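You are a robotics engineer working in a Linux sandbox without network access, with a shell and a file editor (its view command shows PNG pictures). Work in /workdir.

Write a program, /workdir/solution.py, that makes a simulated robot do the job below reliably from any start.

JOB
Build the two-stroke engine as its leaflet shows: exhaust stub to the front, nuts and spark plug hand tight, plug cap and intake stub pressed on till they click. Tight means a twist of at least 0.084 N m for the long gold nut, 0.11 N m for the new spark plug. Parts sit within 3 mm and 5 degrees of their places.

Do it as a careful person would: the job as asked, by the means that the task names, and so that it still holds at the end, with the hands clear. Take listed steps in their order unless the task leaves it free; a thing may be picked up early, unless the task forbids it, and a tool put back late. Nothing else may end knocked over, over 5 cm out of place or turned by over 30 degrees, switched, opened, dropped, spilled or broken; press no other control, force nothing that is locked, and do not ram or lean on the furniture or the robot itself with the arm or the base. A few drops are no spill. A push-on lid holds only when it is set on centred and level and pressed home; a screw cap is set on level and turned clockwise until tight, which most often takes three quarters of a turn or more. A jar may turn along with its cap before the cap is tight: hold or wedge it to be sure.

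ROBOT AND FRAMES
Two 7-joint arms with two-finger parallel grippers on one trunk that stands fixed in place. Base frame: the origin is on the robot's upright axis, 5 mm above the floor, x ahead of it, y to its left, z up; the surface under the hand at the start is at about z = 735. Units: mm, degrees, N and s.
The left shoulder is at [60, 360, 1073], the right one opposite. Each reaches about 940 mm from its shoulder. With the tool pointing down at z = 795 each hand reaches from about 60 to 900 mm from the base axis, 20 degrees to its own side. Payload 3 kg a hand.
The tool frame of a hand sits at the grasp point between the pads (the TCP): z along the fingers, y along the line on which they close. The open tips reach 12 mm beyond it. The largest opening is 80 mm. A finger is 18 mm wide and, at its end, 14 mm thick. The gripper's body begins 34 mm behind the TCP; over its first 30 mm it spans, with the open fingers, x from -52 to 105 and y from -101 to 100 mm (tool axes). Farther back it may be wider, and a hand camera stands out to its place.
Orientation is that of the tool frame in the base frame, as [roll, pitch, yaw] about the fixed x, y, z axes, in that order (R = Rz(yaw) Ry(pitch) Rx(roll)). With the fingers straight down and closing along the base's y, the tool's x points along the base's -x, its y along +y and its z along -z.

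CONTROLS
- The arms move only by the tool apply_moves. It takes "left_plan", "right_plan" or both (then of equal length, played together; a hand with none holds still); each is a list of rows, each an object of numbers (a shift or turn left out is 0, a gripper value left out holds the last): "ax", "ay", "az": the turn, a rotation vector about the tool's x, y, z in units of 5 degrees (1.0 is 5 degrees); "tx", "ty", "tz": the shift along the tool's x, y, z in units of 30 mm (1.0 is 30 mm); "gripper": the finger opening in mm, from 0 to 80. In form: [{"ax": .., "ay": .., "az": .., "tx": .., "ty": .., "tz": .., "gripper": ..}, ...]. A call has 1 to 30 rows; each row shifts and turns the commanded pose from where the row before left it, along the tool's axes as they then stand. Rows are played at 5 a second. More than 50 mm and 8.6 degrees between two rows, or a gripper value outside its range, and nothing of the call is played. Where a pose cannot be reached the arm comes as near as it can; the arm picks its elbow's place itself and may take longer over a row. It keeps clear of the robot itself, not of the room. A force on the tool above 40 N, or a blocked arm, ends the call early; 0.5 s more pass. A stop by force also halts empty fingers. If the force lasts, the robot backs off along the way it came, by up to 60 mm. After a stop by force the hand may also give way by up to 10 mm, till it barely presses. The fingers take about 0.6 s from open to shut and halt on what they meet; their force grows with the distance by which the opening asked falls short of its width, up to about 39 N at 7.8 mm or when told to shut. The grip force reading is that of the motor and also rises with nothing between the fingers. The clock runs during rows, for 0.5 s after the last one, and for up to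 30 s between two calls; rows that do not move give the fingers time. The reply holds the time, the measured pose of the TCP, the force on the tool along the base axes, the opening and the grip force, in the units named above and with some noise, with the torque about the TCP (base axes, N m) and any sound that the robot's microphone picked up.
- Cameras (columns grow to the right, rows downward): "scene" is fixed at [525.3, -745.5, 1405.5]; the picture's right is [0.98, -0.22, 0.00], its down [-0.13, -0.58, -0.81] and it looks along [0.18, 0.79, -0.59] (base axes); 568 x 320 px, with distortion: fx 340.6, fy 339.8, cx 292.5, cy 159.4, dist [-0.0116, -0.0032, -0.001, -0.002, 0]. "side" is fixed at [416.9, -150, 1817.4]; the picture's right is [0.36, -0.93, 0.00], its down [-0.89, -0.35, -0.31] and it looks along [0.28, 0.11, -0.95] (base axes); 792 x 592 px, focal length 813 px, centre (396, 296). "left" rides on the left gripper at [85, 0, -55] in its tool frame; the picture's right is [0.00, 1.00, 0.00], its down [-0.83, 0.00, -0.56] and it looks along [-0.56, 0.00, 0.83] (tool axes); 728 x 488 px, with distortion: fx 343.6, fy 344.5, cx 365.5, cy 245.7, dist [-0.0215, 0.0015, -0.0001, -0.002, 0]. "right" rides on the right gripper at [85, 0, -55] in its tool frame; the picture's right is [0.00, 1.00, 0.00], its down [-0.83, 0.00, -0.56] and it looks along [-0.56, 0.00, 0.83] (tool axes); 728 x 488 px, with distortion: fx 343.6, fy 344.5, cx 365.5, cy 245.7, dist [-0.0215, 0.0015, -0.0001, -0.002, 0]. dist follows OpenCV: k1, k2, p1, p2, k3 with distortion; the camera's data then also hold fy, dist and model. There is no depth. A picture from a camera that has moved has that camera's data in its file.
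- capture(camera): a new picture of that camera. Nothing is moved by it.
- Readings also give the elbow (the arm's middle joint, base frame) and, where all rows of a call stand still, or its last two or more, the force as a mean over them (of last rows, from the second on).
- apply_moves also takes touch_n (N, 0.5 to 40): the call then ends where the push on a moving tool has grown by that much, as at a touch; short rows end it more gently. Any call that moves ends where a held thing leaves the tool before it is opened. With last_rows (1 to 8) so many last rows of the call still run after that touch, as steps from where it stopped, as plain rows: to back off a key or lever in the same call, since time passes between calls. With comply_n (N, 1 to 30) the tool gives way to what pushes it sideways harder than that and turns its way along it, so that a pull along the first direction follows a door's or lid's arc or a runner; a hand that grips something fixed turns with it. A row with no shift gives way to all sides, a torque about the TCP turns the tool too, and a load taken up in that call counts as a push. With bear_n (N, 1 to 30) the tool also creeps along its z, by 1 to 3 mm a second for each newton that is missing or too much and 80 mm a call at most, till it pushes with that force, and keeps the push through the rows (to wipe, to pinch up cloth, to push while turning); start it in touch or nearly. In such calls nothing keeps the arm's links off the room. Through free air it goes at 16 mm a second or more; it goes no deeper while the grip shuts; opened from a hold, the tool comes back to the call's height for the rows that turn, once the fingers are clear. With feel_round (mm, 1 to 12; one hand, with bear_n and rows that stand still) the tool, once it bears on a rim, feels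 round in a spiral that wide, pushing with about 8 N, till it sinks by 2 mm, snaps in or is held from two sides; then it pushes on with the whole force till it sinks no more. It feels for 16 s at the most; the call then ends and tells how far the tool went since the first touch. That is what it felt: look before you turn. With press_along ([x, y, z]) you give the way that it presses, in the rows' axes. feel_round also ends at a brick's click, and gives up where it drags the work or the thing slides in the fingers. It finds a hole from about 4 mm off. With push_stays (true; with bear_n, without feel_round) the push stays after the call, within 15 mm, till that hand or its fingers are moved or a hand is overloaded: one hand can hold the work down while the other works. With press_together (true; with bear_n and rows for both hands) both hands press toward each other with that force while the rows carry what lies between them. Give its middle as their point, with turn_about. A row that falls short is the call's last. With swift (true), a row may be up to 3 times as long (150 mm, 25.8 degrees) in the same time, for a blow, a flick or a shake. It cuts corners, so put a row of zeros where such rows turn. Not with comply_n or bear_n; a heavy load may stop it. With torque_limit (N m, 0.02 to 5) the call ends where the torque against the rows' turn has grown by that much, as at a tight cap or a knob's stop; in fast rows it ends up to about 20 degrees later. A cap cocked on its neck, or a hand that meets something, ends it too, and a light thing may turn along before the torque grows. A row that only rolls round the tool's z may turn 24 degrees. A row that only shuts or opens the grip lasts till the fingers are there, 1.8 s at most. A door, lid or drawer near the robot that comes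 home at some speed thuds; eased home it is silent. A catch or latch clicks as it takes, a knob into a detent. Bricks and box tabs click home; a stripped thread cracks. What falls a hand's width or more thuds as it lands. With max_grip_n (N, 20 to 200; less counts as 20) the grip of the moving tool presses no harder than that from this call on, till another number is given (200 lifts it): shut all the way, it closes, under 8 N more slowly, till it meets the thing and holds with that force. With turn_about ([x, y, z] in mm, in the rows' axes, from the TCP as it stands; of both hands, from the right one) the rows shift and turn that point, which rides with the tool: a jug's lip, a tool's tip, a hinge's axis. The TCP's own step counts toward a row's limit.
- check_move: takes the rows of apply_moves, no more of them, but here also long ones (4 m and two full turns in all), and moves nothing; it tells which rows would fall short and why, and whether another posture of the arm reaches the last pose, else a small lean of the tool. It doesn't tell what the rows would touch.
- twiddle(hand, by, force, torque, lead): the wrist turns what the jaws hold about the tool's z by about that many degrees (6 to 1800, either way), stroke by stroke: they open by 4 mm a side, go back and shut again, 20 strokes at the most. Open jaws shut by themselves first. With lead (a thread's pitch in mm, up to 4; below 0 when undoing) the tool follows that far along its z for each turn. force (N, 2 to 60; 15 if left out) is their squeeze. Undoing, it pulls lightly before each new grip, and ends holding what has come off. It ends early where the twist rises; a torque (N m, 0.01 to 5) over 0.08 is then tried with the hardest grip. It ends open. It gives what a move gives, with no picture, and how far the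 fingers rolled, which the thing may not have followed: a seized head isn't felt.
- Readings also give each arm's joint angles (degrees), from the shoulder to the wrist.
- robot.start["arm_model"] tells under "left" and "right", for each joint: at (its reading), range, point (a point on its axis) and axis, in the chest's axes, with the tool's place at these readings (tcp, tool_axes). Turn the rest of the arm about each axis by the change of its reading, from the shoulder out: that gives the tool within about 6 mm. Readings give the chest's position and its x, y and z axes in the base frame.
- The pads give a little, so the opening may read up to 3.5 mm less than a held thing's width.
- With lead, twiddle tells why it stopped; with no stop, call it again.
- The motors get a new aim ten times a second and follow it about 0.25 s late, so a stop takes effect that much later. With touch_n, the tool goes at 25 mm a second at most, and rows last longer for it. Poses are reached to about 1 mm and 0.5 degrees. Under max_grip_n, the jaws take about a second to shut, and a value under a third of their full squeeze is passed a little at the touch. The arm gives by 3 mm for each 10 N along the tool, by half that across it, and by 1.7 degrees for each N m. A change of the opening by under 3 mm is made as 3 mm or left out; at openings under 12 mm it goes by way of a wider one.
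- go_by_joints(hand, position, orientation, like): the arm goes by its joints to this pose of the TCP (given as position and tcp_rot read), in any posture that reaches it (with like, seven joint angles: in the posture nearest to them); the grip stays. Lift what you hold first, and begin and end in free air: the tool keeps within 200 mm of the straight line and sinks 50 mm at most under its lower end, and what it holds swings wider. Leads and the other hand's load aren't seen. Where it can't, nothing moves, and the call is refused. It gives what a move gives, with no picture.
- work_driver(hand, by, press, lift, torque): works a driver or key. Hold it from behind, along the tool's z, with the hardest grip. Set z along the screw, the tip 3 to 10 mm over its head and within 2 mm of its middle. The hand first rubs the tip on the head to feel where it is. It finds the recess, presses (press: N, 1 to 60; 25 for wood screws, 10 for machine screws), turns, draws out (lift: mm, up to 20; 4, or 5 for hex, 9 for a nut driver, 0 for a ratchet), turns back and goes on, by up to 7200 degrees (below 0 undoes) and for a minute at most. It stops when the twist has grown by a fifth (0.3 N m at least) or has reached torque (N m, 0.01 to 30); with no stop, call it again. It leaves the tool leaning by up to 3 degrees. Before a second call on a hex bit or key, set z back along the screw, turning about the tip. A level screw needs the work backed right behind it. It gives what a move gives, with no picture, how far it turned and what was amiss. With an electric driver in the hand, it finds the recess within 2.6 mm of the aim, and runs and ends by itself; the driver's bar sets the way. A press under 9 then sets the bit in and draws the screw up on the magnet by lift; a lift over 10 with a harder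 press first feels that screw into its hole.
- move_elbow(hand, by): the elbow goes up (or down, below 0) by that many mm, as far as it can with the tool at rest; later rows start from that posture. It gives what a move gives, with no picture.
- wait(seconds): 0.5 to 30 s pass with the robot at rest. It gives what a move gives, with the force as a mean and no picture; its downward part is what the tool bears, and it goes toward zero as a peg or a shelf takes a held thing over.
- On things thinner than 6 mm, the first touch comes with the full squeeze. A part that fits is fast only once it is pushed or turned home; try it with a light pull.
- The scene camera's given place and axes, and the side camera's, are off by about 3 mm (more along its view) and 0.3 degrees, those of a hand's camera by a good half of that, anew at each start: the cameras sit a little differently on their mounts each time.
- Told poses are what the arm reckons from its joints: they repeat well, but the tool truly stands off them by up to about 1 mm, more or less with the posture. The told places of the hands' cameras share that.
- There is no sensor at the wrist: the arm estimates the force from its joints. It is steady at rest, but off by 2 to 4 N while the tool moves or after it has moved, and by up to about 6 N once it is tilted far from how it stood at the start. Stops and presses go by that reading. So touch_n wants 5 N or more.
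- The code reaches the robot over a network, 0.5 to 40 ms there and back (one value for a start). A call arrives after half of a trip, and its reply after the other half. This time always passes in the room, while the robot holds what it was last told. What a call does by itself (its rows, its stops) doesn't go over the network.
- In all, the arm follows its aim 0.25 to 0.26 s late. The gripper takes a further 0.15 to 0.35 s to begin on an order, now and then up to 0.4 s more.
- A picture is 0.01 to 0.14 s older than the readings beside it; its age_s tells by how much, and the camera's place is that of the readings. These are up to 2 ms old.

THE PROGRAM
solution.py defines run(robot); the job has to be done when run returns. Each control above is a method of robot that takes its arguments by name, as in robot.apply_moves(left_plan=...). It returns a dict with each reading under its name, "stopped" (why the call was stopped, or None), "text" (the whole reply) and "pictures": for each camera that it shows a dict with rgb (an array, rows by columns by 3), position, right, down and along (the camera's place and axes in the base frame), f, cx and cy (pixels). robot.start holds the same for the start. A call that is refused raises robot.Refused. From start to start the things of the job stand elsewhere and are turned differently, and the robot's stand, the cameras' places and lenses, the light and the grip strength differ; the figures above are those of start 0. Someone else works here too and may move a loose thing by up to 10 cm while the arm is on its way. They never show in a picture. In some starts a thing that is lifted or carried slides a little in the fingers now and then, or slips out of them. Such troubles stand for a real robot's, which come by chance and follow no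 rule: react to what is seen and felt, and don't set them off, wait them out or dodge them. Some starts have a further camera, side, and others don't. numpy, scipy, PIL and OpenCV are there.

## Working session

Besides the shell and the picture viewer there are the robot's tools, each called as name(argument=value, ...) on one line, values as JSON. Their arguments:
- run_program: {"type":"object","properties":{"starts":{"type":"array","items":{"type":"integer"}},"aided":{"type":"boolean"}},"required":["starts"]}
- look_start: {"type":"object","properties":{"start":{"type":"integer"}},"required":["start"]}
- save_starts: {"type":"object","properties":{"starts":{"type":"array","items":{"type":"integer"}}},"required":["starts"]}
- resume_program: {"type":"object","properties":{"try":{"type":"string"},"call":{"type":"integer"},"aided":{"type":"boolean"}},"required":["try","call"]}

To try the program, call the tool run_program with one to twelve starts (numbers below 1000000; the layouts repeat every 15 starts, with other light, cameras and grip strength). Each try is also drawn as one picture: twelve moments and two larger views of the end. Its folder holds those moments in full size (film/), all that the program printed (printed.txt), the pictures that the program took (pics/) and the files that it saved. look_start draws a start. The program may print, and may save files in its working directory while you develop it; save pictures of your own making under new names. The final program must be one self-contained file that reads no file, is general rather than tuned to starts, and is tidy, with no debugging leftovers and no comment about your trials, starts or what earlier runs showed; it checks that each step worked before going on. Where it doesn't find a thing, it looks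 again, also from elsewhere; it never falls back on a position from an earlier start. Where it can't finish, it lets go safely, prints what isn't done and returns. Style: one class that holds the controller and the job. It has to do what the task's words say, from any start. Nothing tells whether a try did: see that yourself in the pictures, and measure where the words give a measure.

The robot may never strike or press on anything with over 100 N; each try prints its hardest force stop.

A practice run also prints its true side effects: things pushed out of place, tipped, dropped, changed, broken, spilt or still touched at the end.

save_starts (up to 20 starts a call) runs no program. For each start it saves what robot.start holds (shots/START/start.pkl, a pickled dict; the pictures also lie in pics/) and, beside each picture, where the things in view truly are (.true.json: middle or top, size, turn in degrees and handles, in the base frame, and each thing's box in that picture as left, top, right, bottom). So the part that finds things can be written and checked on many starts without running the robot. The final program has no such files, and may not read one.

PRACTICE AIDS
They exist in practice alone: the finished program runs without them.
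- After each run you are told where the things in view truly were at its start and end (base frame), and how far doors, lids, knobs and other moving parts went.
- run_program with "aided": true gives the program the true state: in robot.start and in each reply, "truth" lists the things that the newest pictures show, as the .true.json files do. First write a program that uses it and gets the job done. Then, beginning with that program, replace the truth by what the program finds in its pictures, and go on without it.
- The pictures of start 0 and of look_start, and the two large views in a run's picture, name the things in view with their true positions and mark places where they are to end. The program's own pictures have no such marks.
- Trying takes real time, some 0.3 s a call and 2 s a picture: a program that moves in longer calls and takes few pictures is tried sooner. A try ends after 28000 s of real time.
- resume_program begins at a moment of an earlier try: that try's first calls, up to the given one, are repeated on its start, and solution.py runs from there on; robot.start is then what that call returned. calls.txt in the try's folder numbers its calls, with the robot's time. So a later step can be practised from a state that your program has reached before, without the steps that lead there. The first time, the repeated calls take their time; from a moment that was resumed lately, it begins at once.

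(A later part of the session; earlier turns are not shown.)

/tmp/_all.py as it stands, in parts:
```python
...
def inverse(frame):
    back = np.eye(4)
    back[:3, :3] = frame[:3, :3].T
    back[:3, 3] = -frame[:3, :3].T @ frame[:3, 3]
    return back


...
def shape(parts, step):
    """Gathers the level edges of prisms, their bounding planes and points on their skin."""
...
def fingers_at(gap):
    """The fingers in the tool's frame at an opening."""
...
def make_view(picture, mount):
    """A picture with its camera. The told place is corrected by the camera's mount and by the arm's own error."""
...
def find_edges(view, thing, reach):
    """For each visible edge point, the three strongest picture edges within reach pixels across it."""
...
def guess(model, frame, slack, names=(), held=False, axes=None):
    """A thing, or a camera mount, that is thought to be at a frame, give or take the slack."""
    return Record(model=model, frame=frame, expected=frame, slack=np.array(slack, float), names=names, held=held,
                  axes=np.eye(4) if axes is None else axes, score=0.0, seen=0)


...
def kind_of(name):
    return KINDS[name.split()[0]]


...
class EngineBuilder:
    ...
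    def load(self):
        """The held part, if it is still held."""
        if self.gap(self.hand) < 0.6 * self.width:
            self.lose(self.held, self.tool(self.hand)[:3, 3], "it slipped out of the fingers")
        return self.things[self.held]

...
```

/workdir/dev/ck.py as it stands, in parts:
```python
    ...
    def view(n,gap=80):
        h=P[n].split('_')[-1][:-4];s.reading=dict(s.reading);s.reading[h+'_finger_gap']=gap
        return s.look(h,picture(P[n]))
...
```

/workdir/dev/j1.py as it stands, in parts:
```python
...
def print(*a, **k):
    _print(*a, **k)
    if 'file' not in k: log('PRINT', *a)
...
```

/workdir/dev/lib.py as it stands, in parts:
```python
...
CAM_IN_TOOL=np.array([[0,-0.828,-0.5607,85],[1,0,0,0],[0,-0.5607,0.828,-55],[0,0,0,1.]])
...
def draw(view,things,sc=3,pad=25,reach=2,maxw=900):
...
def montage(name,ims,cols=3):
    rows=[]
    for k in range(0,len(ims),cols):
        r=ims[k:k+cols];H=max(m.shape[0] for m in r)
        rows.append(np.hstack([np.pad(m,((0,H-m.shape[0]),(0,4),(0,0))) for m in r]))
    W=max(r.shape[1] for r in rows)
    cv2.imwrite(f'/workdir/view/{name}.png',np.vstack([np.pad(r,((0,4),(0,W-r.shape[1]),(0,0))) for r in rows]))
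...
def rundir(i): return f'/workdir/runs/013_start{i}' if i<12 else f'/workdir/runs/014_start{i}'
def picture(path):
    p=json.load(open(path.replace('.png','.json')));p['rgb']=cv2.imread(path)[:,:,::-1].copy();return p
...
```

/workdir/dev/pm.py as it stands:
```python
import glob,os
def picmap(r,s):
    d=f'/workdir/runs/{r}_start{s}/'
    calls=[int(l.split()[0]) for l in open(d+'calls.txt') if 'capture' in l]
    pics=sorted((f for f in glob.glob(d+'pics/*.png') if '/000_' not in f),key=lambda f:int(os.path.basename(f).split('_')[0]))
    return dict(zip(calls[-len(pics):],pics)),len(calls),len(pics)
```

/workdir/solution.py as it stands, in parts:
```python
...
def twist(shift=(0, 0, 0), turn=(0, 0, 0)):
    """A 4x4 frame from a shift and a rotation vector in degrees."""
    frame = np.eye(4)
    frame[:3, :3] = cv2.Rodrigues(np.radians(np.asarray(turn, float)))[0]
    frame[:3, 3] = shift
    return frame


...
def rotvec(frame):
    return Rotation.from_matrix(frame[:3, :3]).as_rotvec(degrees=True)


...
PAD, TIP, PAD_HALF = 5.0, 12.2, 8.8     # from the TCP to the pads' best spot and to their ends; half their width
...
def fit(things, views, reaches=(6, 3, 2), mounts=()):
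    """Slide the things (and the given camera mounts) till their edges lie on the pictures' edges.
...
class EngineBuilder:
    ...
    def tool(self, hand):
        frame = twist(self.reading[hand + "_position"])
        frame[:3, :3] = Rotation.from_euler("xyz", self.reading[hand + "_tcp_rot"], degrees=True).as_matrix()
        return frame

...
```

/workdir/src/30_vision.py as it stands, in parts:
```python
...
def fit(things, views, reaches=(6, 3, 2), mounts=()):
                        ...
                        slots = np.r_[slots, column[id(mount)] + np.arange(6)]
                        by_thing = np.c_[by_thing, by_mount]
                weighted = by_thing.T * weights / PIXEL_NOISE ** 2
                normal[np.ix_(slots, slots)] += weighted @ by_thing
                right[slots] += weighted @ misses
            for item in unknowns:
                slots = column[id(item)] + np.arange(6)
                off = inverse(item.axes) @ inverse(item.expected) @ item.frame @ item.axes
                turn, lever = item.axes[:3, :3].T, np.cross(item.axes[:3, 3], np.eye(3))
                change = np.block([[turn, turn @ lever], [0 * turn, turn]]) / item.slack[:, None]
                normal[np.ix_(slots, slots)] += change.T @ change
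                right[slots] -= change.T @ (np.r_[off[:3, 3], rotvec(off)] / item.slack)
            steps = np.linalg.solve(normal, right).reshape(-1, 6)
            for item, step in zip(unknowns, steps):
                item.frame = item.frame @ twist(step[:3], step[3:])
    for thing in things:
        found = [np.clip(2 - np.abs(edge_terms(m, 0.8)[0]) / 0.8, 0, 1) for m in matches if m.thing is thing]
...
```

```bash
cd /workdir && cat src/80_job.py; cat dev/j1.py dev/devmix.py dev/holds.py dev/mk.sh dev/ck.py
```

```text
    # ---- the job

    def on_guide(self, name, views):
        """The best fit of a part on its seat, with its height over that seat."""
        part, goal = kind_of(name), self.seat_of(name)
        spin = 0.01 if part.period == ROUND else 10 if part.lead else 1
        fits = [guess(part.model, raised(frame, height), [0.5, 0.5, 3, 1, 1, spin], (name,))
                for frame in goal.frames[:4 if part.lead else 1]
                for height in np.arange(-part.thread, np.clip(part.drop, 2.5, 9), 2.0)]
        for thing in fits:
            fit([thing], views, (4, 3, 2))
        best = max(fits, key=lambda thing: thing.score)
        best.height = best.frame[2, 3] - goal.frames[0][2, 3]
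        return best

    def ring_shows(self, name, view):
        """Whether a gasket or washer shows on its studs: by its hue, and on the head by being darker than that."""
        part, seat, brightest = kind_of(name), self.seat_of(name).frames[0], np.inf
        if "head" in self.fitted:
            brightest = colour_of(view, raised(self.things["head"].frame, 23.7), 10.5, name).mean() - 0.3
        colours = [colour_of(view, raised(seat, height), part.face, name) for height in range(0, part.drop // 2, 8)]
        return any(np.ptp(colour - self.colours[name]) < 0.35 and colour.mean() < brightest for colour in colours)

    def confirm(self, name):
        """Make sure by pictures that a part is on its seat. Gives its height over the seat."""
        part, seat = kind_of(name), self.seat_of(name).frames[0]
        for least in (FOUND, PRESENT):
            views = ([self.look(self.hand)] if least == FOUND
                     else self.look_at(carry(seat, part.model.middle), 170, 2, but=name))
            if not part.face and (thing := self.on_guide(name, views)).score > least and thing.seen > 24:
                height = thing.height if part.lead or thing.height > 2.5 else 0.0
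                thing.frame = pose(*thing.frame[:2, 3], seat[2, 3] + height, yaw_of(thing.frame))
                self.register(name, thing)
                return thing.height
            if part.face and any(self.ring_shows(name, view) for view in views):
                self.register(name, guess(part.model, seat, np.ones(6)))
                return 0.0
        return self.lose(name, seat[:3, 3], "it is not on its seat")

    def bring(self, name, seat=None):
        """Carry a part to its seat, or else to a better place on the bench. Tells whether it is on the seat."""
        way = self.next_way(name, seat, self.terrain(but=name))
        for other in self.in_the_way(name) if seat and not easy(way) else ():
            if not easy(way):
                self.persist(self.fetch, other, tries=3)
                way = self.next_way(name, seat, self.terrain(but=name))
        if not way:
            raise Setback("no hand can get at it")
        self.take(name, way)
        for goal in ([seat] + self.way_stations(name))[way.detour:]:
            if self.put(goal):
                return goal is seat
        self.set_aside()
        self.lose(name, self.tool(self.hand)[:3, 3], "it had to be put aside")

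    def place(self, name):
        """Get a part onto its seat."""
        part, seat = kind_of(name), self.seat_of(name)
        if name in self.missing:
            fell_at = self.missing[name]
            if not part.pressed and fell_at is not None and norm((fell_at - seat.frames[0][:3, 3])[:2]) < 45:
                with suppress(Setback):
                    if self.confirm(name) < 2.5 or part.slides_down:
                        return
        if name in self.missing:
            self.search(name)
        if not any(self.bring(name, seat) for _ in range(5)):
            raise Setback("it could not be brought to its seat")
        if self.confirm(name) > 2.5 and not (part.slides_down or part.pressed):
            raise Setback("it does not sit right")

    def work_in(self, name):
        """Take a dowel that has slid down its stud, and work it to the bottom of its hole."""
        seat = self.things[name].frame = self.seat_of(name).frames[0]
        way = self.plan(name, seat) or min(self.cramped_ways(name, seat, self.terrain(name)), key=cost_of, default=None)
        if not way:
            return
        self.approach(name, way)
        self.hand = way.hand
        self.set_gap(way.hand, 0, max_grip_n=200)
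        spiral = [carry(pose(yaw=45 * i), (1.6 * np.sin(i * np.pi / 24), 0, 0)) for i in range(25)]
        self.bear(12, *shifted(self.aim[way.hand], spiral))
        self.set_gap(way.hand, way.grip.opening)
        self.rise(35)

    def twiddle(self, name, by, torque):
        """Turn a nut or the plug by at most so many degrees. Tells whether it got as tight as the torque."""
        while by > 30:
            reply = self.call("twiddle", hand=self.hand, by=min(by, 1800), lead=kind_of(name).lead, torque=torque)
            self.aim[self.hand] = self.tool(self.hand)
            if "rose to the torque" in reply["text"]:
                return True
            rolled = re.search(r"fingers rolled: ([\d.]+)", reply["text"])
            by -= max(float(rolled[1]) if rolled else 0, 360)
        return False

    def screw_down(self, name):
        """Turn a nut or the plug that stands on its thread till it is tight."""
        if name in self.missing:
            self.place(name)
        part, frame = kind_of(name), self.things[name].frame
        if not (way := self.plan(name, frame, grips=part.grips[:1])):
            raise Setback("no hand can turn it")
        self.hand = way.hand
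        self.make_way_for(way.hand)
        self.travel(way.hand, raised(way.like @ way.tool, 30), gap=way.grip.opening)
        seen = self.on_guide(name, [self.look(way.hand)])
        self.settle(way.hand, shifted(way.like @ way.tool, (seen.frame - frame)[:3, 3]), touch_n=7)
        snug = self.twiddle(name, 360 * float(max(seen.height + part.thread, 0) + 3) / part.lead, SNUG)
        if snug:
            self.twiddle(name, 90, HAND_TIGHT)
        self.rise(35)
        if self.confirm(name) > 1.8 - part.thread or not snug:
            raise Setback("it is not tight")

    def clear_the_engine(self):
        """Fetch out the parts that would be out of reach once the engine stands taller."""
        tower = guess(TOWER, self.things["crankcase"].frame, np.ones(6))
        for name in list(SEATS)[list(SEATS).index("copper"):]:
            if name in self.things:
                if not self.plan(name, self.things[name].frame, terrain=self.terrain(name, [tower])):
                    with suppress(Setback):
                        self.persist(self.fetch, name, tries=3)

    def fetch(self, name):
        if name in self.missing:
            self.search(name)
        self.bring(name)

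    def persist(self, step, name, tries=7):
        """Try a step on a part till it works."""
        for tries_left in reversed(range(tries)):
            try:
                return step(name)
            except Setback as trouble:
                print(f"The {kind_of(name).label}: {trouble}.")
                if not tries_left:
                    raise

    def install(self, name):
        self.persist(self.place, name)
        if kind_of(name).lead:
            self.persist(self.screw_down, name, tries=4)
        self.fitted.append(name)
        if kind_of(name).model is DOWEL:
            with suppress(Setback):     # the barrel pushes in a dowel that the hands cannot
                self.persist(self.work_in, name, tries=3)

    def build(self):
        """Do the whole job, or as much of it as can be done, and end with the hands empty and clear."""
        troubles = Setback, self.robot.Refused
        self.read_start()
        try:
            self.survey()
            self.clear_the_engine()
            for name in SEATS:
                self.install(name)
            print("The engine is built.")
        except troubles as trouble:
            print(f"Stopped: {trouble}. Not fitted: {', '.join(name for name in SEATS if name not in self.fitted)}.")
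        with suppress(*troubles):
            if self.held:
                self.set_aside()
        for hand in HANDS:
            with suppress(*troubles):
                self.park(hand)


def run(robot):
    EngineBuilder(robot).build()

def wrapm(name, after):
    old = getattr(EngineBuilder, name)
    def new(s, *a, **k):
        t0 = time.process_time(); r = old(s, *a, **k); s.dt = time.process_time() - t0
        after(s, r, *a, **k); return r
    setattr(Dev, name, new)
def rel(s, f): return fs(inverse(s.things['crankcase'].frame) @ f)
def ttilt(f): return f'{np.degrees(np.arccos(min(1,-f[2,2]))):.0f}'
def real_wrist(s, w):
    return f"turn err {SIDE[w.hand] * (s.reading[w.hand + '_joint angles'][6] + 45) - s.posture(w.hand, s.tool(w.hand), w.swivel).turn:.1f}"
def dway(s, r, n):
    f = r.like @ r.tool; a = s.posture(r.hand, f, r.swivel)
    return f'{r.hand} c{r.cost:.0f} det{r.detour} tilt {ttilt(f)} grip {ttilt(r.grip.frame)} w{r.grip.width} yaw {yaw_of(f):.0f} turn {a.turn:.0f} span {a.span:.0f} open {r.grip.opening:.0f}' + f' CRAMPED swivel {r.swivel:.0f}' * bool(r.cramped)
wrapm('next_way', lambda s, r, n, *a, **k: log('PLAN', n, r and dway(s, r, n), f'{s.dt:.0f}s'))
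wrapm('approach', lambda s, r, n, w: log(' at', show(s.things[n]), real_wrist(s, w) if w.cost > 8 else ''))
wrapm('check_hold', lambda s, r: log(f' hold #{s.ncall}', fs(DOWN @ s.load().frame), f'{s.load().score:.2f}/{s.load().seen}', 'firm' if s.load().slack[0] < .05 else 'LOOSE', s.gap(s.hand)))
wrapm('line_up', lambda s, r, *a: log(' line_up', r and (rel(s, r.frame), f'drop {r.drop:.1f}')))
wrapm('lower', lambda s, r, f, hs, e: log(f' lower {r} {e:.1f}', fs(inverse(f) @ s.tool(s.hand) @ s.load().frame)))
wrapm('on_guide', lambda s, r, n, v, *a, **k: log(f' guide #{s.ncall} h {r.height:.1f}', rel(s, r.frame), f'{r.score:.2f}/{r.seen}'))
wrapm('ring_shows', lambda s, r, n, v: log(f' ring #{s.ncall}', r, colour_of(v, s.seat_of(n).frames[0], kind_of(n).face, n), s.colours[n], colour_of(v, raised(s.things['head'].frame, 23.7), 10.5, n) if 'head' in s.fitted else ''))
wrapm('work_in', lambda s, r, n: log(' worked', [(round(c[2] - s.bench - 7.5, 1), t) for c, _, t in s.tr('dowel')]))
wrapm('spot', lambda s, r, n, *a, **k: (not r or s.ncall > 60) and log(f' spot #{s.ncall}', n, r and show(s.things[n])))
wrapm('survey', lambda s, r: s.save('survey'))
_print = print
def print(*a, **k):
    _print(*a, **k)
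    if 'file' not in k: log('PRINT', *a)
def _install(s, n):
    s.save(n); log(time.ctime())
    return EngineBuilder.install(s, n)
Dev.install = _install
def _lose(s, n, *a):
    log(f' LOSE #{s.ncall}', n, a[0], s.tr(kind_of(n).label.split()[-1])); EngineBuilder.lose(s, n, *a)
Dev.lose = _lose
def _search(s, n):
    s.nsearch = getattr(s, 'nsearch', 0)
    if s.nsearch >= 2: raise RuntimeError('search failed twice')
    s.save('search')
    try: EngineBuilder.search(s, n)
    except Setback: s.nsearch += 1; raise
    finally: log(' TRUE', s.tr(kind_of(n).label.split()[-1]))
Dev.search = _search
def run(robot):
    s = Dev(robot)
    try:
        if RESUME:
            s.restore(RESUME)
            for n in list(SEATS)[len(s.fitted):UPTO]: s.install(n)
        else:
            s.read_start(); s.survey(); s.clear_the_engine()
            for n in ONLY or list(SEATS)[:UPTO]: s.install(n)
    except Exception as e: log(traceback.format_exc()); print('FAILED', repr(e))
    for h in HANDS: s.park(h)
    print('fitted', len(s.fitted))

import pickle, time, json, os, traceback
np.set_printoptions(precision=2, suppress=True, linewidth=200)
_LOG = open('log.txt', 'w', buffering=1)
def log(*a): print(*a, file=_LOG)
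def fs(f): return f'{f[:3,3]} r{rotvec(f)}'
def show(t): return f'{t.frame[:3,3]} yaw {yaw_of(t.frame):.2f} tilt {tilt_of(t.frame):.2f} score {t.score:.2f} n {t.seen}'
class Dev(EngineBuilder):
    ncall = 0; truth = (); verbose = True
    def call(self, control, **a):
        r = super().call(control, **a); self.ncall += 1
        if r.get('truth'): self.truth = r['truth']
        if control == 'capture': self.pic = r['text'].strip(); return r
        h = a.get('hand') or ('left' if 'left_plan' in a else 'right')
        ex = [t[:330] for t in r['text'].split('\n') if not t.startswith(('left_', 'right_', 'clock', 'chest', 'right joints', 'left joints', 'stops so far', 'hardest press'))]
        opt = {k: v for k, v in a.items() if not k.endswith('_plan') and k not in ('hand', 'position', 'orientation', 'like')}
        if control == 'go_by_joints': log(f'  #{self.ncall} joints {h}', np.round(a['like']), np.round(np.array(r[h + '_joint angles']) - a['like']))
        if ex or (self.verbose and opt and list(opt)!=['touch_n']):
            log(f'  #{self.ncall} {control} {h} {opt} p{r.get(h+"_position")} F{r.get(h+"_force")} gap {r.get(h+"_finger_gap")}/{r.get(h+"_finger_force")}', ' | '.join(ex).replace("the force on the tool changed by as much as was asked; the commanded pose now lies on the row's line, as far along as the tool got", 'TOUCH'))
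        return r
    def tr(self, word):
        return [(t['centre'], t['yaw'], t['tilt']) for t in self.truth if word in t['name']]
    def save(self, tag):
        log(f'CHECKPOINT {tag} call {self.ncall} clock {self.reading["clock"]}')
        pickle.dump({k: v for k, v in self.__dict__.items() if k not in ('robot', 'reading')}, open(f'ck{self.ncall}.pkl', 'wb'))
    def restore(self, path):
        self.__dict__.update(pickle.load(open(path, 'rb')))
# builds /tmp/holds.pkl: grasps with prior frame and the hold pictures
exec(open('/workdir/dev/ck.py').read())
num=lambda t:[float(x) for x in re.findall(r'-?\d+\.?\d*',t)]
G=[]
for d in sorted(glob.glob('/workdir/runs/02[3-9]_start*')+glob.glob('/workdir/runs/03*_start*')):
    run,st=re.findall(r'(\d+)_start(\d+)',d)[0]
    cks=sorted(glob.glob(d+'/ck*.pkl'))
    if not cks or not os.path.exists(d+'/log.txt') or 'survey' not in open(d+'/log.txt').read(): continue
    mounts=pickle.load(open(cks[0],'rb'))['mounts'];P=picmap(run,st)[0];g=None
    for l in open(d+'/log.txt'):
        if m:=re.match(r'PLAN (.*) (left|right) ',l): name,hand=m[1],m[2];cr='CRAMPED' in l;g=None
        elif l.startswith(' at'): at=num(l);g='new'
        elif l.startswith(' hold') and g:
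            v=num(l);k=int(v[0]);f=DOWN@twist(v[1:4],v[4:7])
            if g=='new':
                prior=f
                if 'LOOSE' in l:
                    if cr or at[4]>5: g=None;continue
                    tool=make_view(picture(P[max(c for c in P if c<k)]),None).told@inverse(CAM_IN_TOOL)
                    prior=inverse(tool)@pose(*at[:4]);prior[1,3]-=0 if name=='barrel' else carry(prior,kind_of(name).model.middle)[1]
                g=Record(id=f'{run}:{st}',name=name,hand=hand,prior=prior,mount=mounts[hand],checks=[]);G.append(g)
            g.checks.append(Record(call=k,path=P[k],gap=v[-1],old=f,loose='LOOSE' in l,score=v[7]))
pickle.dump(G,open('/tmp/holds.pkl','wb'));print(len(G),sum(len(g.checks) for g in G))
for g in G:
    f=g.prior
    for c in g.checks:
        if c.loose and c.score>0.74:
            d=c.old@inverse(f);print(g.id,c.call,g.name,(carry(d,(0,0,7))-(0,0,7)).round(1),rotvec(d).round(0),c.score)
        f=c.old
#!/bin/bash
# mk.sh [dev files]: builds solution.py
cd /workdir; cat src/*.py "$@" > solution.py; python3 -m py_compile solution.py && wc -l solution.py
exec(open('/workdir/dev/lib.py').read())
sys.path.insert(0,"/workdir/dev")
from pm import picmap
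def restored(run,start,ck):
    s=offline(int(start)%15);s.__dict__.update({k:v for k,v in pickle.load(open(f'/workdir/runs/{run}_start{start}/ck{ck}.pkl','rb')).items() if k not in('shoulder','models')})
    P=picmap(run,start)[0]
    def view(n,gap=80):
        h=P[n].split('_')[-1][:-4];s.reading=dict(s.reading);s.reading[h+'_finger_gap']=gap
        return s.look(h,picture(P[n]))
    s.view=view
    for n,t in s.things.items():
        t.model=kind_of(n).model if n in SEATS else {'crankcase':CRANKCASE,'board':BOARD,'rack':RACK}.get(n,t.model)
    return s
```

```bash
cd /workdir && export OMP_NUM_THREADS=1; cat dev/lib.py dev/crop.py; ls /tmp/holds.pkl; python3 dev/holds.py
```

```text
import glob,json,sys,os,pickle
_src=''.join(open(f).read() for f in sorted(glob.glob('/workdir/src/*.py')))
open('/tmp/_all.py','w').write(_src)
exec(compile(_src,'/tmp/_all.py','exec'))
np.set_printoptions(precision=2,suppress=True,linewidth=180)
CAM_IN_TOOL=np.array([[0,-0.828,-0.5607,85],[1,0,0,0],[0,-0.5607,0.828,-55],[0,0,0,1.]])
def new_mount(): return guess(None,np.eye(4),[2,2,3,.25,.25,.25])
def loadview(path,mounts,gap=80):
    p=json.load(open(path.replace('.png','.json')));p['rgb']=cv2.imread(path)[:,:,::-1].copy()
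    key=(path.split('/pics')[0],path.split('_')[-1][:-4])
    v=make_view(p,mounts.setdefault(key,new_mount()));v.path=path
    if key[1] in('left','right'):
        v.tool=v.told@inverse(CAM_IN_TOOL); v.blockers.append(('fingers',fingers_at(gap),v.tool))
    return v
def draw(view,things,sc=3,pad=25,reach=2,maxw=900):
    ms=[m for t in things if (m:=find_edges(view,t,reach))]
    if not ms: return np.zeros((10,10,3),np.uint8)
    px=np.vstack([m.pixels for m in ms]);H,W=view.rgb.shape[:2]
    x0,y0=np.maximum(px.min(0)-pad,0).astype(int);x1,y1=np.minimum(px.max(0)+pad,[W,H]).astype(int)
    sc=min(sc,maxw/max(x1-x0,y1-y0))
    im=cv2.resize(view.rgb[y0:y1,x0:x1,::-1],None,fx=sc,fy=sc,interpolation=cv2.INTER_CUBIC)
    im=(255*(im/255.)**0.75).astype(np.uint8)
    for m in ms:
        ok=np.abs(edge_terms(m,0.8)[0])<0.8
        for p,o in zip(m.pixels,ok):
            cv2.circle(im,tuple(np.round((((p-[x0,y0]+.5)*sc-.5)*8)).astype(int)),9,(0,255,0) if o else (255,0,255),-1,cv2.LINE_AA,3)
    return im[::-1,::-1].copy()
def montage(name,ims,cols=3):
    rows=[]
    for k in range(0,len(ims),cols):
        r=ims[k:k+cols];H=max(m.shape[0] for m in r)
        rows.append(np.hstack([np.pad(m,((0,H-m.shape[0]),(0,4),(0,0))) for m in r]))
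    W=max(r.shape[1] for r in rows)
    cv2.imwrite(f'/workdir/view/{name}.png',np.vstack([np.pad(r,((0,4),(0,W-r.shape[1]),(0,0))) for r in rows]))
def show(t): return f'{t.frame[:3,3]} yaw {yaw_of(t.frame):.2f} tilt {tilt_of(t.frame):.2f} score {t.score:.2f} n {t.seen}'
def fitdims(build,dims,free,thing,views,reaches=(3,2,2),mounts=(),others=()):
    """joint refinement of the pose and of the free dimensions"""
    for reach in reaches:
      for it in range(3):
        thing.model=build(Record(**dims))
        fit([thing]+list(others),views,(reach,),mounts)
        n=len(free)+6;A=np.diag(np.r_[1/thing.slack**2,np.ones(len(free))*0.3]);b=np.zeros(n)
        alts=[build(Record(**{**dims,k:dims[k]+1e-4})) for k in free]
        for v in views:
            m=find_edges(v,thing,reach)
            if not m: continue
            miss,w,J,_=edge_terms(m,max(0.8,reach*0.4))
            eye=inverse(inverse(camera_of(v))@frame_in(v,thing))[:3,3]
            P=edges_from(thing.model,eye)[0]
            idx=np.argmin(((m.points[:,None]-P[None])**2).sum(2),1)
            D=[]
            for a in alts:
                Q=edges_from(a,eye)[0]
                D.append(((Q-P)[idx]*J[:,:3]).sum(1)/1e-4 if Q.shape==P.shape else 0*miss)
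            J=np.c_[J,np.array(D).T];A+=(J.T*w*4)@J;b+=(J.T*w*4)@miss
        s=np.linalg.solve(A,b);thing.frame=thing.frame@twist(s[:3],s[3:6])
        for k,d in zip(free,s[6:]): dims[k]+=float(d)
    thing.model=build(Record(**dims));fit([thing]+list(others),views,(2,),mounts)
    print({k:round(float(dims[k]),2) for k in free}); print(show(thing))
import time
def rundir(i): return f'/workdir/runs/013_start{i}' if i<12 else f'/workdir/runs/014_start{i}'
def picture(path):
    p=json.load(open(path.replace('.png','.json')));p['rgb']=cv2.imread(path)[:,:,::-1].copy();return p
def offline(i):
    s=EngineBuilder(Record(start=pickle.load(open(f'/workdir/shots/{i}/start.pkl','rb'))));s.read_start()
    s.tour=lambda h:[s.look(h,picture(f)) for f in sorted(glob.glob(rundir(i)+f'/pics/*_{h}.png'))[1:]]
    s.truth=json.load(open(rundir(i)+'/truth.json'))
    return s
def calibrated(i):
    s=offline(i);things,s.mounts,sw=pickle.load(open(f'/tmp/cal{i}.pkl','rb'));s.things=things;s.bench=things['crankcase'].frame[2,3]
    V=[s.look(h,s.robot.start['pictures'][h]) for h in HANDS]+s.tour('left')+s.tour('right')
    for v,w in zip(V,sw): v.sway=w
    return s,V
# crop.py NAME box scale cols files...
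from pm import *
import sys,cv2,numpy as np,glob
name,box,sc,cols=sys.argv[1],eval(sys.argv[2]),float(sys.argv[3]),int(sys.argv[4]);ims=[]
for a in sys.argv[5:]:
    r,s,n=a.split(':')
    for k in n.split(','):
        f=picmap(r,s)[0][int(k)];im=cv2.imread(f)
        if box: im=im[box[1]:box[3],box[0]:box[2]]
        im=cv2.resize(im[::-1,::-1],None,fx=sc,fy=sc,interpolation=cv2.INTER_CUBIC if sc>1 else cv2.INTER_AREA);im=(255*(im/255.)**.75).astype(np.uint8);cv2.putText(im,f'{s}:{k}',(3,14),0,.5,(0,255,255),1);ims.append(im)
ims+=[0*ims[0]]*(-len(ims)%cols)
cv2.imwrite(f'/workdir/view/{name}.png',np.vstack([np.hstack(ims[i:i+cols]) for i in range(0,len(ims),cols)]))
/tmp/holds.pkl
154 473
023:4 75 dowel 1 [-2.6  0.3  1.9] [-0. -2. -0.] 0.84
023:5 214 head [-0.5 -0.4 -0.3] [ 0. -0.  0.] 0.93
023:8 94 dowel 2 [-2.2  0.   2.6] [-0.  4.  0.] 0.78
026:8 78 dowel 1 [-2.3  0.2  1.7] [-1.  1. -0.] 0.79
027:2 159 dowel 2 [-3.6 -0.1  5.8] [ 0.  7. -0.] 0.95
027:2 206 green [-0.9 -0.  -0.3] [ 0. -0. -2.] 0.82
027:8 113 dowel 2 [-3.1 -0.1  1.9] [0. 0. 0.] 0.75
028:0 100 dowel 1 [-0.2  0.8 -1.8] [11.  0. -2.] 0.78
028:0 324 head [-0.1  0.   6.9] [ 0. -0. -0.] 0.87
028:0 477 nut 1 [ 0.8 -0.   2.1] [ 0.  1. -0.] 0.91
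028:11 132 dowel 1 [-5.   0.3  7.8] [-1.  3. -0.] 0.77
028:11 631 nut 1 [-2.4  0.   5.6] [-0. -2.  0.] 0.86
028:14 80 dowel 1 [-3.5 -0.2  1.9] [ 0. -2. -0.] 0.8
028:14 205 green [-1.1 -0.3  0.5] [ 0. -0. -0.] 0.83
028:14 301 copper [ 0.2 -0.1  0.1] [-0. -0. -0.] 0.85
028:14 545 nut 1 [0.6 0.  0.8] [-0. -0.  0.] 0.93
028:3 114 dowel 1 [-2.8 -0.2  2.5] [0. 0. 0.] 0.75
028:3 303 copper [ 0.4 -0.6 -2.1] [ 2. -3. -5.] 0.86
028:3 444 washer 4 [-1.2 -0.2 -1.6] [ 0.  3. -0.] 0.77
028:7 72 dowel 1 [-0.2 -0.1 -0.2] [ 0. -0. -0.] 0.77
028:7 125 dowel 2 [-2.8  0.2  2.1] [-0. -1. -0.] 0.86
028:7 168 green [-0.9 -0.2 -0.1] [-1. -0. -1.] 0.83
028:7 202 barrel [-1.5  1.  -0.6] [-0.  0. -1.] 0.8
028:7 677 reed [ 2.8  4.4 -4.9] [-1. -2. -1.] 0.79
028:7 682 reed [-0.3 -0.7  5.5] [ 1. -8.  1.] 0.75
028:9 71 dowel 1 [-4.1  0.3  1.5] [-0. -0.  0.] 0.79
028:9 117 dowel 2 [-2.7  0.1  2.5] [-0.  1.  0.] 0.76
```

```bash
cd /workdir && export OMP_NUM_THREADS=1; cat > dev/h0.py <<'E'
exec(open('/workdir/dev/ck.py').read())
G=pickle.load(open('/tmp/holds.pkl','rb'))
def hview(g,c):
    v=make_view(picture(c.path),g.mount);v.tool=v.told@inverse(CAM_IN_TOOL);v.blockers=[('fingers',fingers_at(round(c.gap*2)/2),v.tool)];return v
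def held(g,f): return guess(kind_of(g.name).model,f,np.ones(6),(g.name,),held=True)
def tile(g,c,f,size=200,dots=True):
    v=hview(g,c);t=held(g,f);im=draw(v,[t],sc=6,pad=14,maxw=size)
    if not dots:
        m=find_edges(v,t,2);px=m.pixels;x0,y0=np.maximum(px.min(0)-14,0).astype(int);x1,y1=(px.max(0)+14).astype(int)
        im=cv2.resize(v.rgb[y0:y1,x0:x1,::-1],im.shape[1::-1],interpolation=cv2.INTER_CUBIC);im=(255*(im/255.)**.75).astype(np.uint8)[::-1,::-1].copy()
    cv2.putText(im,f'{g.id}#{c.call}',(2,12),0,.4,(0,255,255),1);return im
E
cat > /tmp/a.py <<'E'
exec(open('/workdir/dev/h0.py').read())
print({t['name']:t['size'] for t in json.load(open(rundir(0)+'/truth.json'))})
D=[g for g in G if 'dowel' in g.name and g.id.startswith('028')]
ims=[]
for g in D[:12]:
    for c in (g.checks[0],g.checks[-1]): ims+=[tile(g,c,g.prior,dots=False),tile(g,c,g.prior)]
montage('a',ims,8)
E
python3 /tmp/a.py
```

```text
{'green base gasket': [78.0, 78.0, 2.0], 'copper head gasket': [78.0, 78.0, 2.0], 'finned cylinder barrel': [90.0, 105.0, 62.0], 'small finned head': [90.0, 86.0, 26.0], 'hollow dowel': [11.0, 11.0, 15.0], 'thick black washer': [17.0, 17.0, 3.0], 'reed valve': [42.0, 36.0, 33.0], 'long gold nut': [13.0, 15.0, 18.0], 'new spark plug': [21.0, 24.0, 66.0]}
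```

View /workdir/view/a.png

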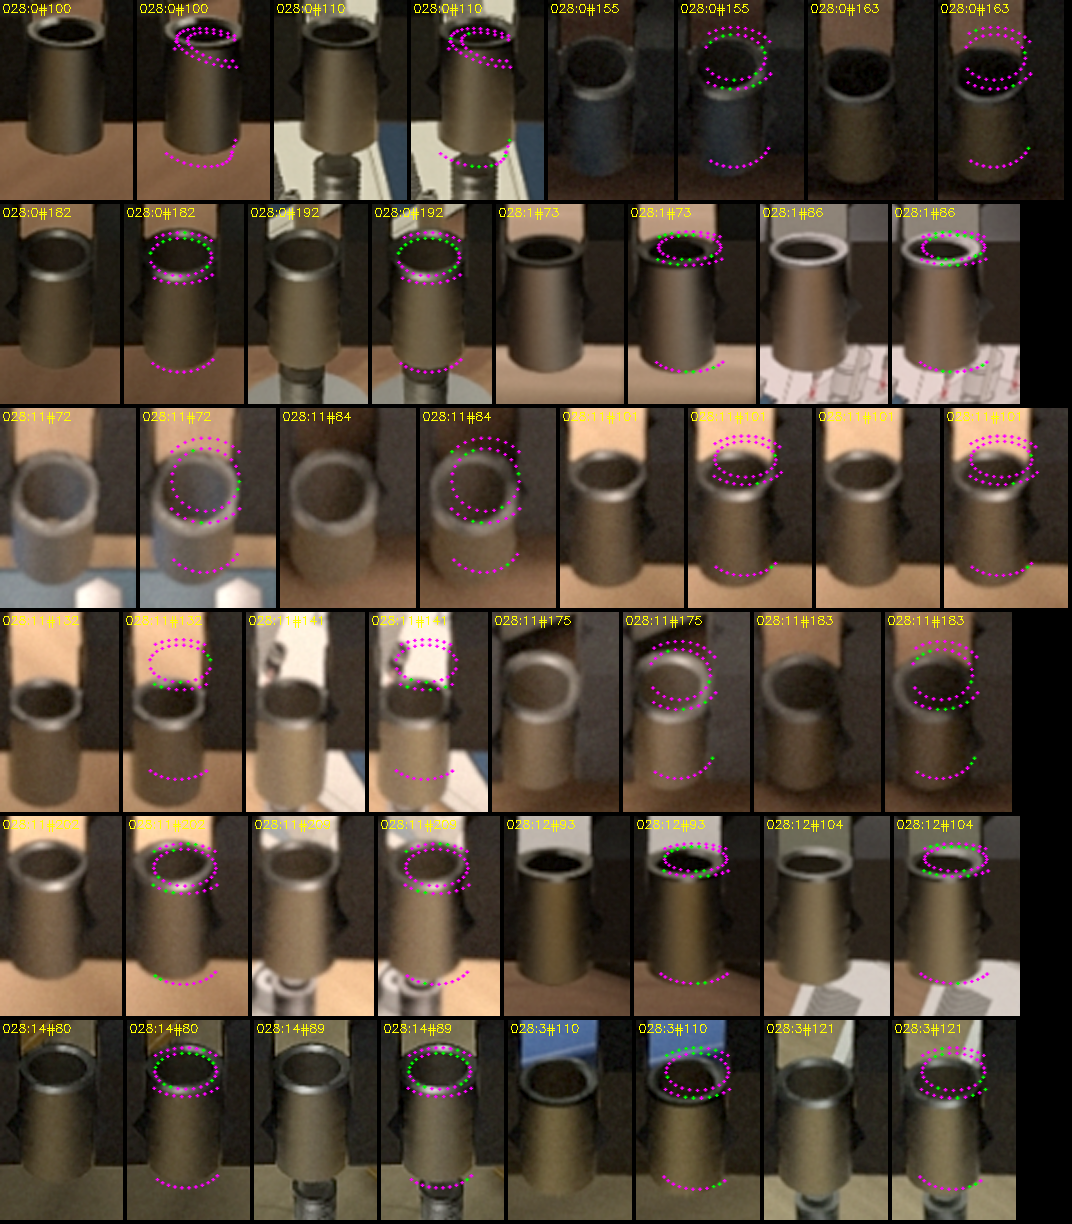

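```bash
cd /workdir && export OMP_NUM_THREADS=1; sed -i "s/mounts=pickle.load(open(cks\[0\],'rb'))\['mounts'\];/K=pickle.load(open(cks[0],'rb'));mounts=K['mounts'];/; s/@inverse(CAM_IN_TOOL)/@inverse(K['camera_in_tool'][hand])/; s/mount=mounts\[hand\],/mount=mounts[hand],cit=K['camera_in_tool'][hand],/" dev/holds.py; sed -i 's/inverse(CAM_IN_TOOL)/inverse(g.cit)/' dev/h0.py; python3 dev/holds.py; python3 /tmp/a.py
```

```text
154 473
023:4 75 dowel 1 [-2.6  0.3  1.9] [-0. -2. -0.] 0.84
023:5 214 head [ 0.1 -0.4 -0.8] [ 0. -0.  0.] 0.93
023:8 94 dowel 2 [-1.9  0.   2.4] [-0.  4.  0.] 0.78
026:8 78 dowel 1 [-2.3  0.2  1.7] [-1.  1. -0.] 0.79
027:2 159 dowel 2 [-3.6 -0.1  5.8] [ 0.  7. -0.] 0.95
027:2 206 green [-0.4 -0.  -0.7] [ 0. -0. -2.] 0.82
027:8 113 dowel 2 [-2.8 -0.1  1.7] [0. 1. 0.] 0.75
028:0 100 dowel 1 [ 0.5  1.  -2.6] [11.  0. -2.] 0.78
028:0 324 head [-0.1  0.   6.9] [ 0. -0. -0.] 0.87
028:0 477 nut 1 [ 0.8 -0.   2.1] [ 0.  1. -0.] 0.91
028:11 132 dowel 1 [-3.3  0.3  8.4] [-1.  3. -0.] 0.77
028:11 631 nut 1 [-2.4  0.   5.6] [-0. -2.  0.] 0.86
028:14 80 dowel 1 [-2.9 -0.2  1.4] [ 0. -2.  0.] 0.8
028:14 205 green [-0.4 -0.3  0.1] [ 0. -0.  0.] 0.83
028:14 301 copper [ 0.2 -0.1  0.1] [-0. -0. -0.] 0.85
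028:14 545 nut 1 [0.6 0.  0.8] [-0. -0.  0.] 0.93
028:3 114 dowel 1 [-2.8 -0.2  2.5] [0. 0. 0.] 0.75
028:3 303 copper [ 1.2 -0.7 -2.5] [ 2. -3. -5.] 0.86
028:3 444 washer 4 [-0.3 -0.2 -1.4] [ 0.  3. -0.] 0.77
028:7 72 dowel 1 [-0.2 -0.1 -0.2] [ 0. -0. -0.] 0.77
028:7 125 dowel 2 [-2.8  0.2  2.1] [-0. -1. -0.] 0.86
028:7 168 green [-0.4 -0.2 -0.4] [-1.  0. -1.] 0.83
028:7 202 barrel [-0.2  2.1 -0.2] [-0.  0. -1.] 0.8
028:7 677 reed [ 2.8  4.4 -4.9] [-1. -2. -1.] 0.79
028:7 682 reed [-0.3 -0.7  5.5] [ 1. -8.  1.] 0.75
028:9 71 dowel 1 [-2.6  0.3  2.1] [-0. -0.  0.] 0.79
028:9 117 dowel 2 [-2.7  0.1  2.5] [-0.  1.  0.] 0.76
{'green base gasket': [78.0, 78.0, 2.0], 'copper head gasket': [78.0, 78.0, 2.0], 'finned cylinder barrel': [90.0, 105.0, 62.0], 'small finned head': [90.0, 86.0, 26.0], 'hollow dowel': [11.0, 11.0, 15.0], 'thick black washer': [17.0, 17.0, 3.0], 'reed valve': [42.0, 36.0, 33.0], 'long gold nut': [13.0, 15.0, 18.0], 'new spark plug': [21.0, 24.0, 66.0]}
```

View /workdir/view/a.png

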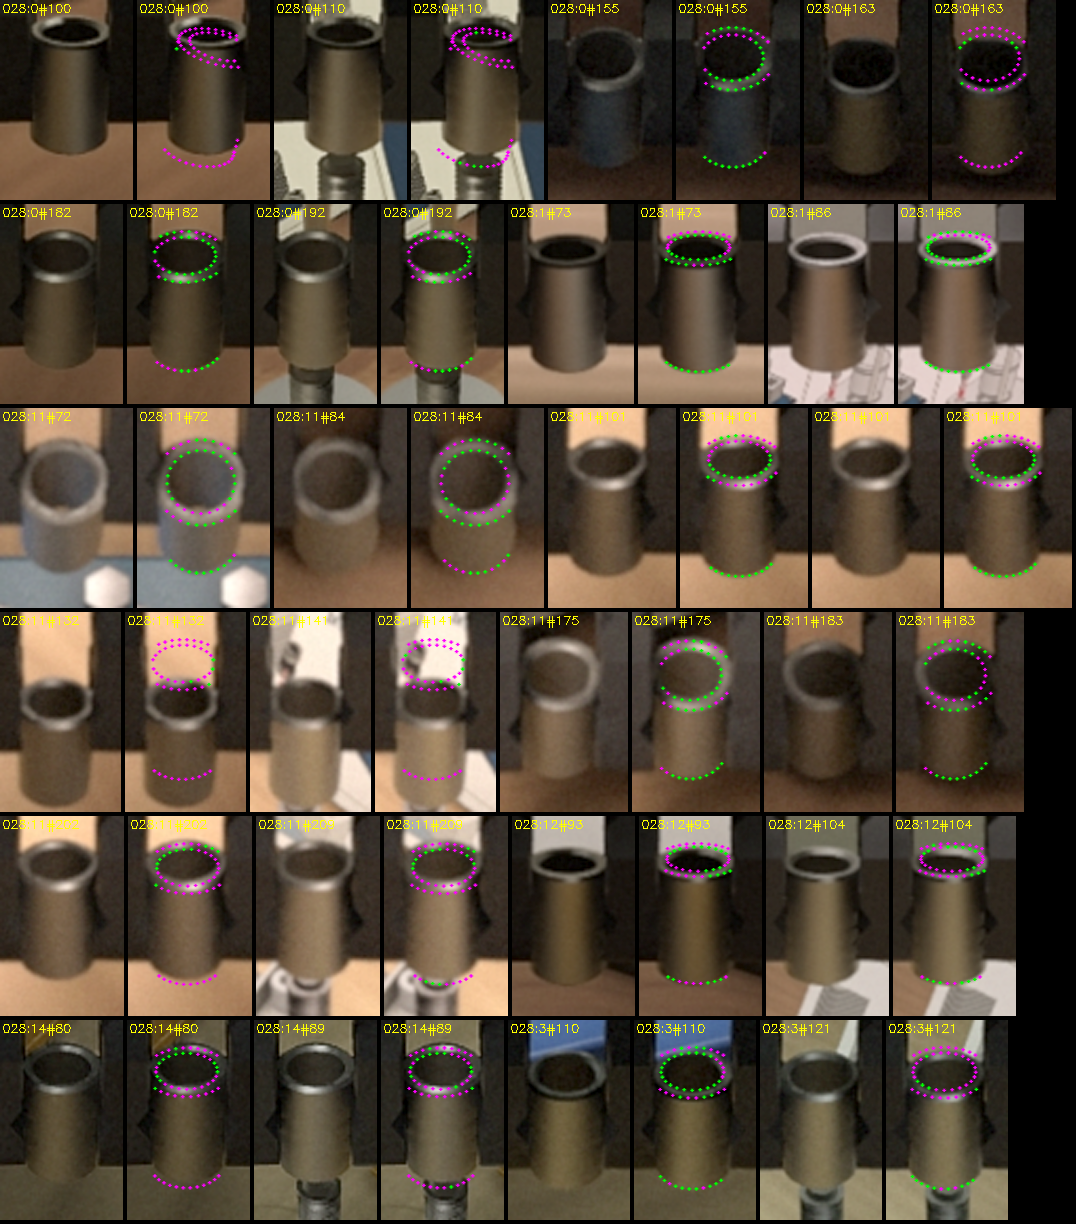

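```bash
cd /workdir && export OMP_NUM_THREADS=1; grep -E "PLAN dowel| hold" runs/028_start9/log.txt | head -10 | cut -c1-170; grep -E "PLAN dowel| hold" runs/028_start7/log.txt | head -10| cut -c1-170; ls runs/028_start9 | head -30 | tr '\n' ' '; diff <(sed -n '/def check_hold/,/return view/p' solution.py) <(sed -n '/def check_hold/,/return view/p' src/70_handle.py)
```

```text
PLAN dowel 1 right c0 det0 tilt 0 grip 0 w10.5 yaw -120 turn -9 span 452 open 20 0s
 hold #71 [  2.29   0.39 -17.93] r[ 0.43  0.12 -0.03] 0.79/59 LOOSE 9.8
 hold #75 [  2.38   0.42 -17.91] r[ 0.44 -0.04 -0.1 ] 0.70/59 firm 9.8
 hold #78 [  2.42   0.49 -17.9 ] r[ 0.45 -0.12 -0.12] 0.73/59 firm 9.8
PLAN dowel 2 right c0 det0 tilt 0 grip 0 w10.5 yaw -135 turn -28 span 458 open 20 0s
 hold #113 [  0.17   0.32 -16.47] r[0.01 0.13 0.  ] 0.72/52 firm 9.5
 hold #117 [  2.81   0.38 -18.93] r[ 0.06  0.71 -0.04] 0.76/52 LOOSE 9.5
 hold #120 [  2.83   0.39 -18.92] r[ 0.07  0.64 -0.07] 0.70/52 firm 9.5
 hold #154 [ 0.23  0.05 -9.67] r[  0.09   0.02 -90.14] 0.81/289 firm 63.0
 hold #158 [ 0.2   0.05 -9.68] r[ -0.07   0.28 -90.22] 0.74/289 firm 63.0
PLAN dowel 1 left c2 det0 tilt 12 grip 12 w10.5 yaw 165 turn 51 span 681 open 20 0s
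 hold #68 [ -2.22   0.33 -15.85] r[ 0.01 11.51 -0.  ] 0.72/52 firm 9.4
 hold #72 [ -1.94   0.13 -15.7 ] r[-0.4  11.2  -0.04] 0.77/54 LOOSE 9.4
 hold #81 [ -1.99   0.25 -15.69] r[-0.4  11.04 -0.08] 0.74/51 firm 9.4
PLAN dowel 2 left c3 det0 tilt 12 grip 12 w10.5 yaw -150 turn 84 span 702 open 20 0s
 hold #121 [  1.97  -0.29 -15.73] r[ -0.01 -12.01  -0.  ] 0.81/59 firm 10.1
 hold #125 [  4.9   -0.06 -17.83] r[  0.41 -12.67   0.12] 0.86/60 LOOSE 10.1
 hold #129 [  4.89  -0.05 -17.84] r[  0.41 -12.66   0.12] 0.85/58 firm 10.1
 hold #168 [ 0.3  -0.17 -8.87] r[  0.47   0.13 -88.99] 0.83/290 LOOSE 63.0
 hold #172 [ 0.3  -0.18 -8.88] r[  0.41   0.17 -88.96] 0.83/290 firm 63.0
calls.txt ck100.pkl ck139.pkl ck168.pkl ck200.pkl ck228.pkl ck261.pkl ck291.pkl ck320.pkl ck347.pkl ck374.pkl ck417.pkl ck456.pkl ck495.pkl ck536.pkl ck577.pkl ck58.pkl ck607.pkl ck664.pkl film film.png log.txt pics printed.txt solution.py 
```

```bash
cd /workdir && export OMP_NUM_THREADS=1; diff <(sed -n '/def check_hold/,/return view/p' runs/028_start9/solution.py) <(sed -n '/def check_hold/,/return view/p' src/70_handle.py); cat > /tmp/a.py <<'E'
exec(open('/workdir/dev/h0.py').read())
g=[g for g in G if g.id=='028:9' and g.name=='dowel 2'][0];c=g.checks[1];view=hview(g,c);known=held(g,g.prior)
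plumb = twist((0, 0, PAD + 2), (0, np.degrees(np.arctan2(-view.tool[2, 0], -view.tool[2, 2])), 0));print(plumb)
for sink,swing in product((0,3,6,-3),(0,-7,7,-14,14)):
    frame = plumb @ twist((0, 0, sink), (0, swing, 0)) @ inverse(plumb) @ known.frame
    thing = guess(known.model, frame, [0.1, 1, 2, 1, 5, 1], known.names, held=True, axes=inverse(frame) @ plumb)
    fit([thing], [view], (7,4,3,2));d=inverse(plumb)@thing.frame@inverse(known.frame)@plumb
    print(sink,swing,d[:3,3],rotvec(d),round(thing.score,2),thing.seen)
E
python3 /tmp/a.py
```

```text
[[ 1.  0.  0.  0.]
 [ 0.  1.  0.  0.]
 [-0.  0.  1.  7.]
 [ 0.  0.  0.  1.]]
0 0 [ 0.31 -0.05 -0.11] [-0.1  -2.39 -0.01] 0.66 52
0 -7 [ 0.85 -0.09 -0.55] [-0.07 -3.07  0.02] 0.69 52
0 7 [-2.69  0.04  2.42] [-0.04  0.52  0.03] 0.76 52
0 -14 [0.64 0.1  0.3 ] [  0.02 -10.06   0.01] 0.48 52
0 14 [-2.9  -0.16  2.39] [0.36 5.92 0.06] 0.69 56
3 0 [-1.29  0.    1.28] [-0.31 -2.18  0.13] 0.72 52
3 -7 [-0.05  0.02  0.74] [-0.18 -8.39  0.04] 0.55 52
3 7 [ 5.09 -0.04 -2.06] [ 0.05 16.78 -0.05] 0.39 58
3 -14 [ 1.63  0.09 -0.3 ] [ -0.06 -13.03   0.03] 0.48 52
3 14 [ 2.24 -0.49  0.8 ] [ 0.14 17.51  0.05] 0.29 61
6 0 [ 3.64 -1.12  3.34] [1.23 2.34 0.01] 0.22 68
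6 -7 [ 1.88 -1.01  5.61] [ 1.08 -4.06  0.03] 0.22 66
6 7 [ 1.86 -0.46  4.92] [0.54 9.52 0.04] 0.25 69
6 -14 [-2.61  0.66  8.57] [ -0.38 -17.47   0.03] 0.3 59
6 14 [ 3.37 -0.02  3.22] [ 0.53 17.66 -0.01] 0.26 70
-3 0 [ 5.7  -1.02 -5.48] [ 1.57 26.69 -0.06] 0.35 62
-3 -7 [ 2.55 -0.21 -2.81] [ 0.47 12.76  0.  ] 0.35 55
-3 7 [ 5.16 -1.2  -4.83] [ 1.97 30.93 -0.38] 0.34 62
-3 -14 [ 0.56  0.09 -0.76] [ 0.17  4.32 -0.03] 0.51 55
-3 14 [ 5.58 -1.73 -4.85] [ 2.96 35.43 -1.  ] 0.52 60
```

```bash
cd /workdir && export OMP_NUM_THREADS=1; cat dev/ed.py; sed -i 's/turn, lever = item.axes\[:3, :3\].T, np.cross(item.axes\[:3, 3\], np.eye(3))/turn, lever = item.axes[:3, :3].T, np.radians(np.cross(item.axes[:3, 3], np.eye(3)))/' src/30_vision.py; python3 /tmp/a.py | tail -20 | head -10; cd dev; python3 crop.py a "(334,335,394,420)" 5 4 028:9:113,120 028:1:86 028:11:72 028:7:121,129 028:12:104 028:0:192
```

```text
def sub(f,a,b):
    f='/workdir/'+f;s=open(f).read(); assert a in s,(f,a); open(f,'w').write(s.replace(a,b,1))
def cut(f,a,b,new):
    f='/workdir/'+f;s=open(f).read(); i=s.index(a); j=s.index(b,i) if b else len(s); open(f,'w').write(s[:i]+new+s[j:])
0 0 [ 0.02 -0.08  0.12] [-0.39 -2.37 -0.01] 0.71 53
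0 -7 [ 0.01 -0.09  0.13] [-0.41 -2.4  -0.04] 0.7 54
0 7 [-0.02 -0.11 -0.08] [-0.14  2.8   0.03] 0.63 55
0 -14 [ 0.01 -0.09  0.13] [-0.41 -2.47 -0.06] 0.7 54
0 14 [-0.02 -0.11 -0.1 ] [-0.3   3.21  0.05] 0.6 55
3 0 [-0.38  0.02  0.97] [-0.2  -7.22  0.01] 0.56 52
3 -7 [-0.04 -0.01  0.7 ] [-0.3  -7.61 -0.01] 0.55 52
3 7 [-0.43  0.59  0.92] [ 0.22 -0.61  0.02] 0.59 51
3 -14 [-0.17 -0.06  1.88] [ -0.06 -17.06  -0.  ] 0.34 53
3 14 [ 1.08 -0.66  3.39] [-0.49 34.87  0.07] 0.43 60
```

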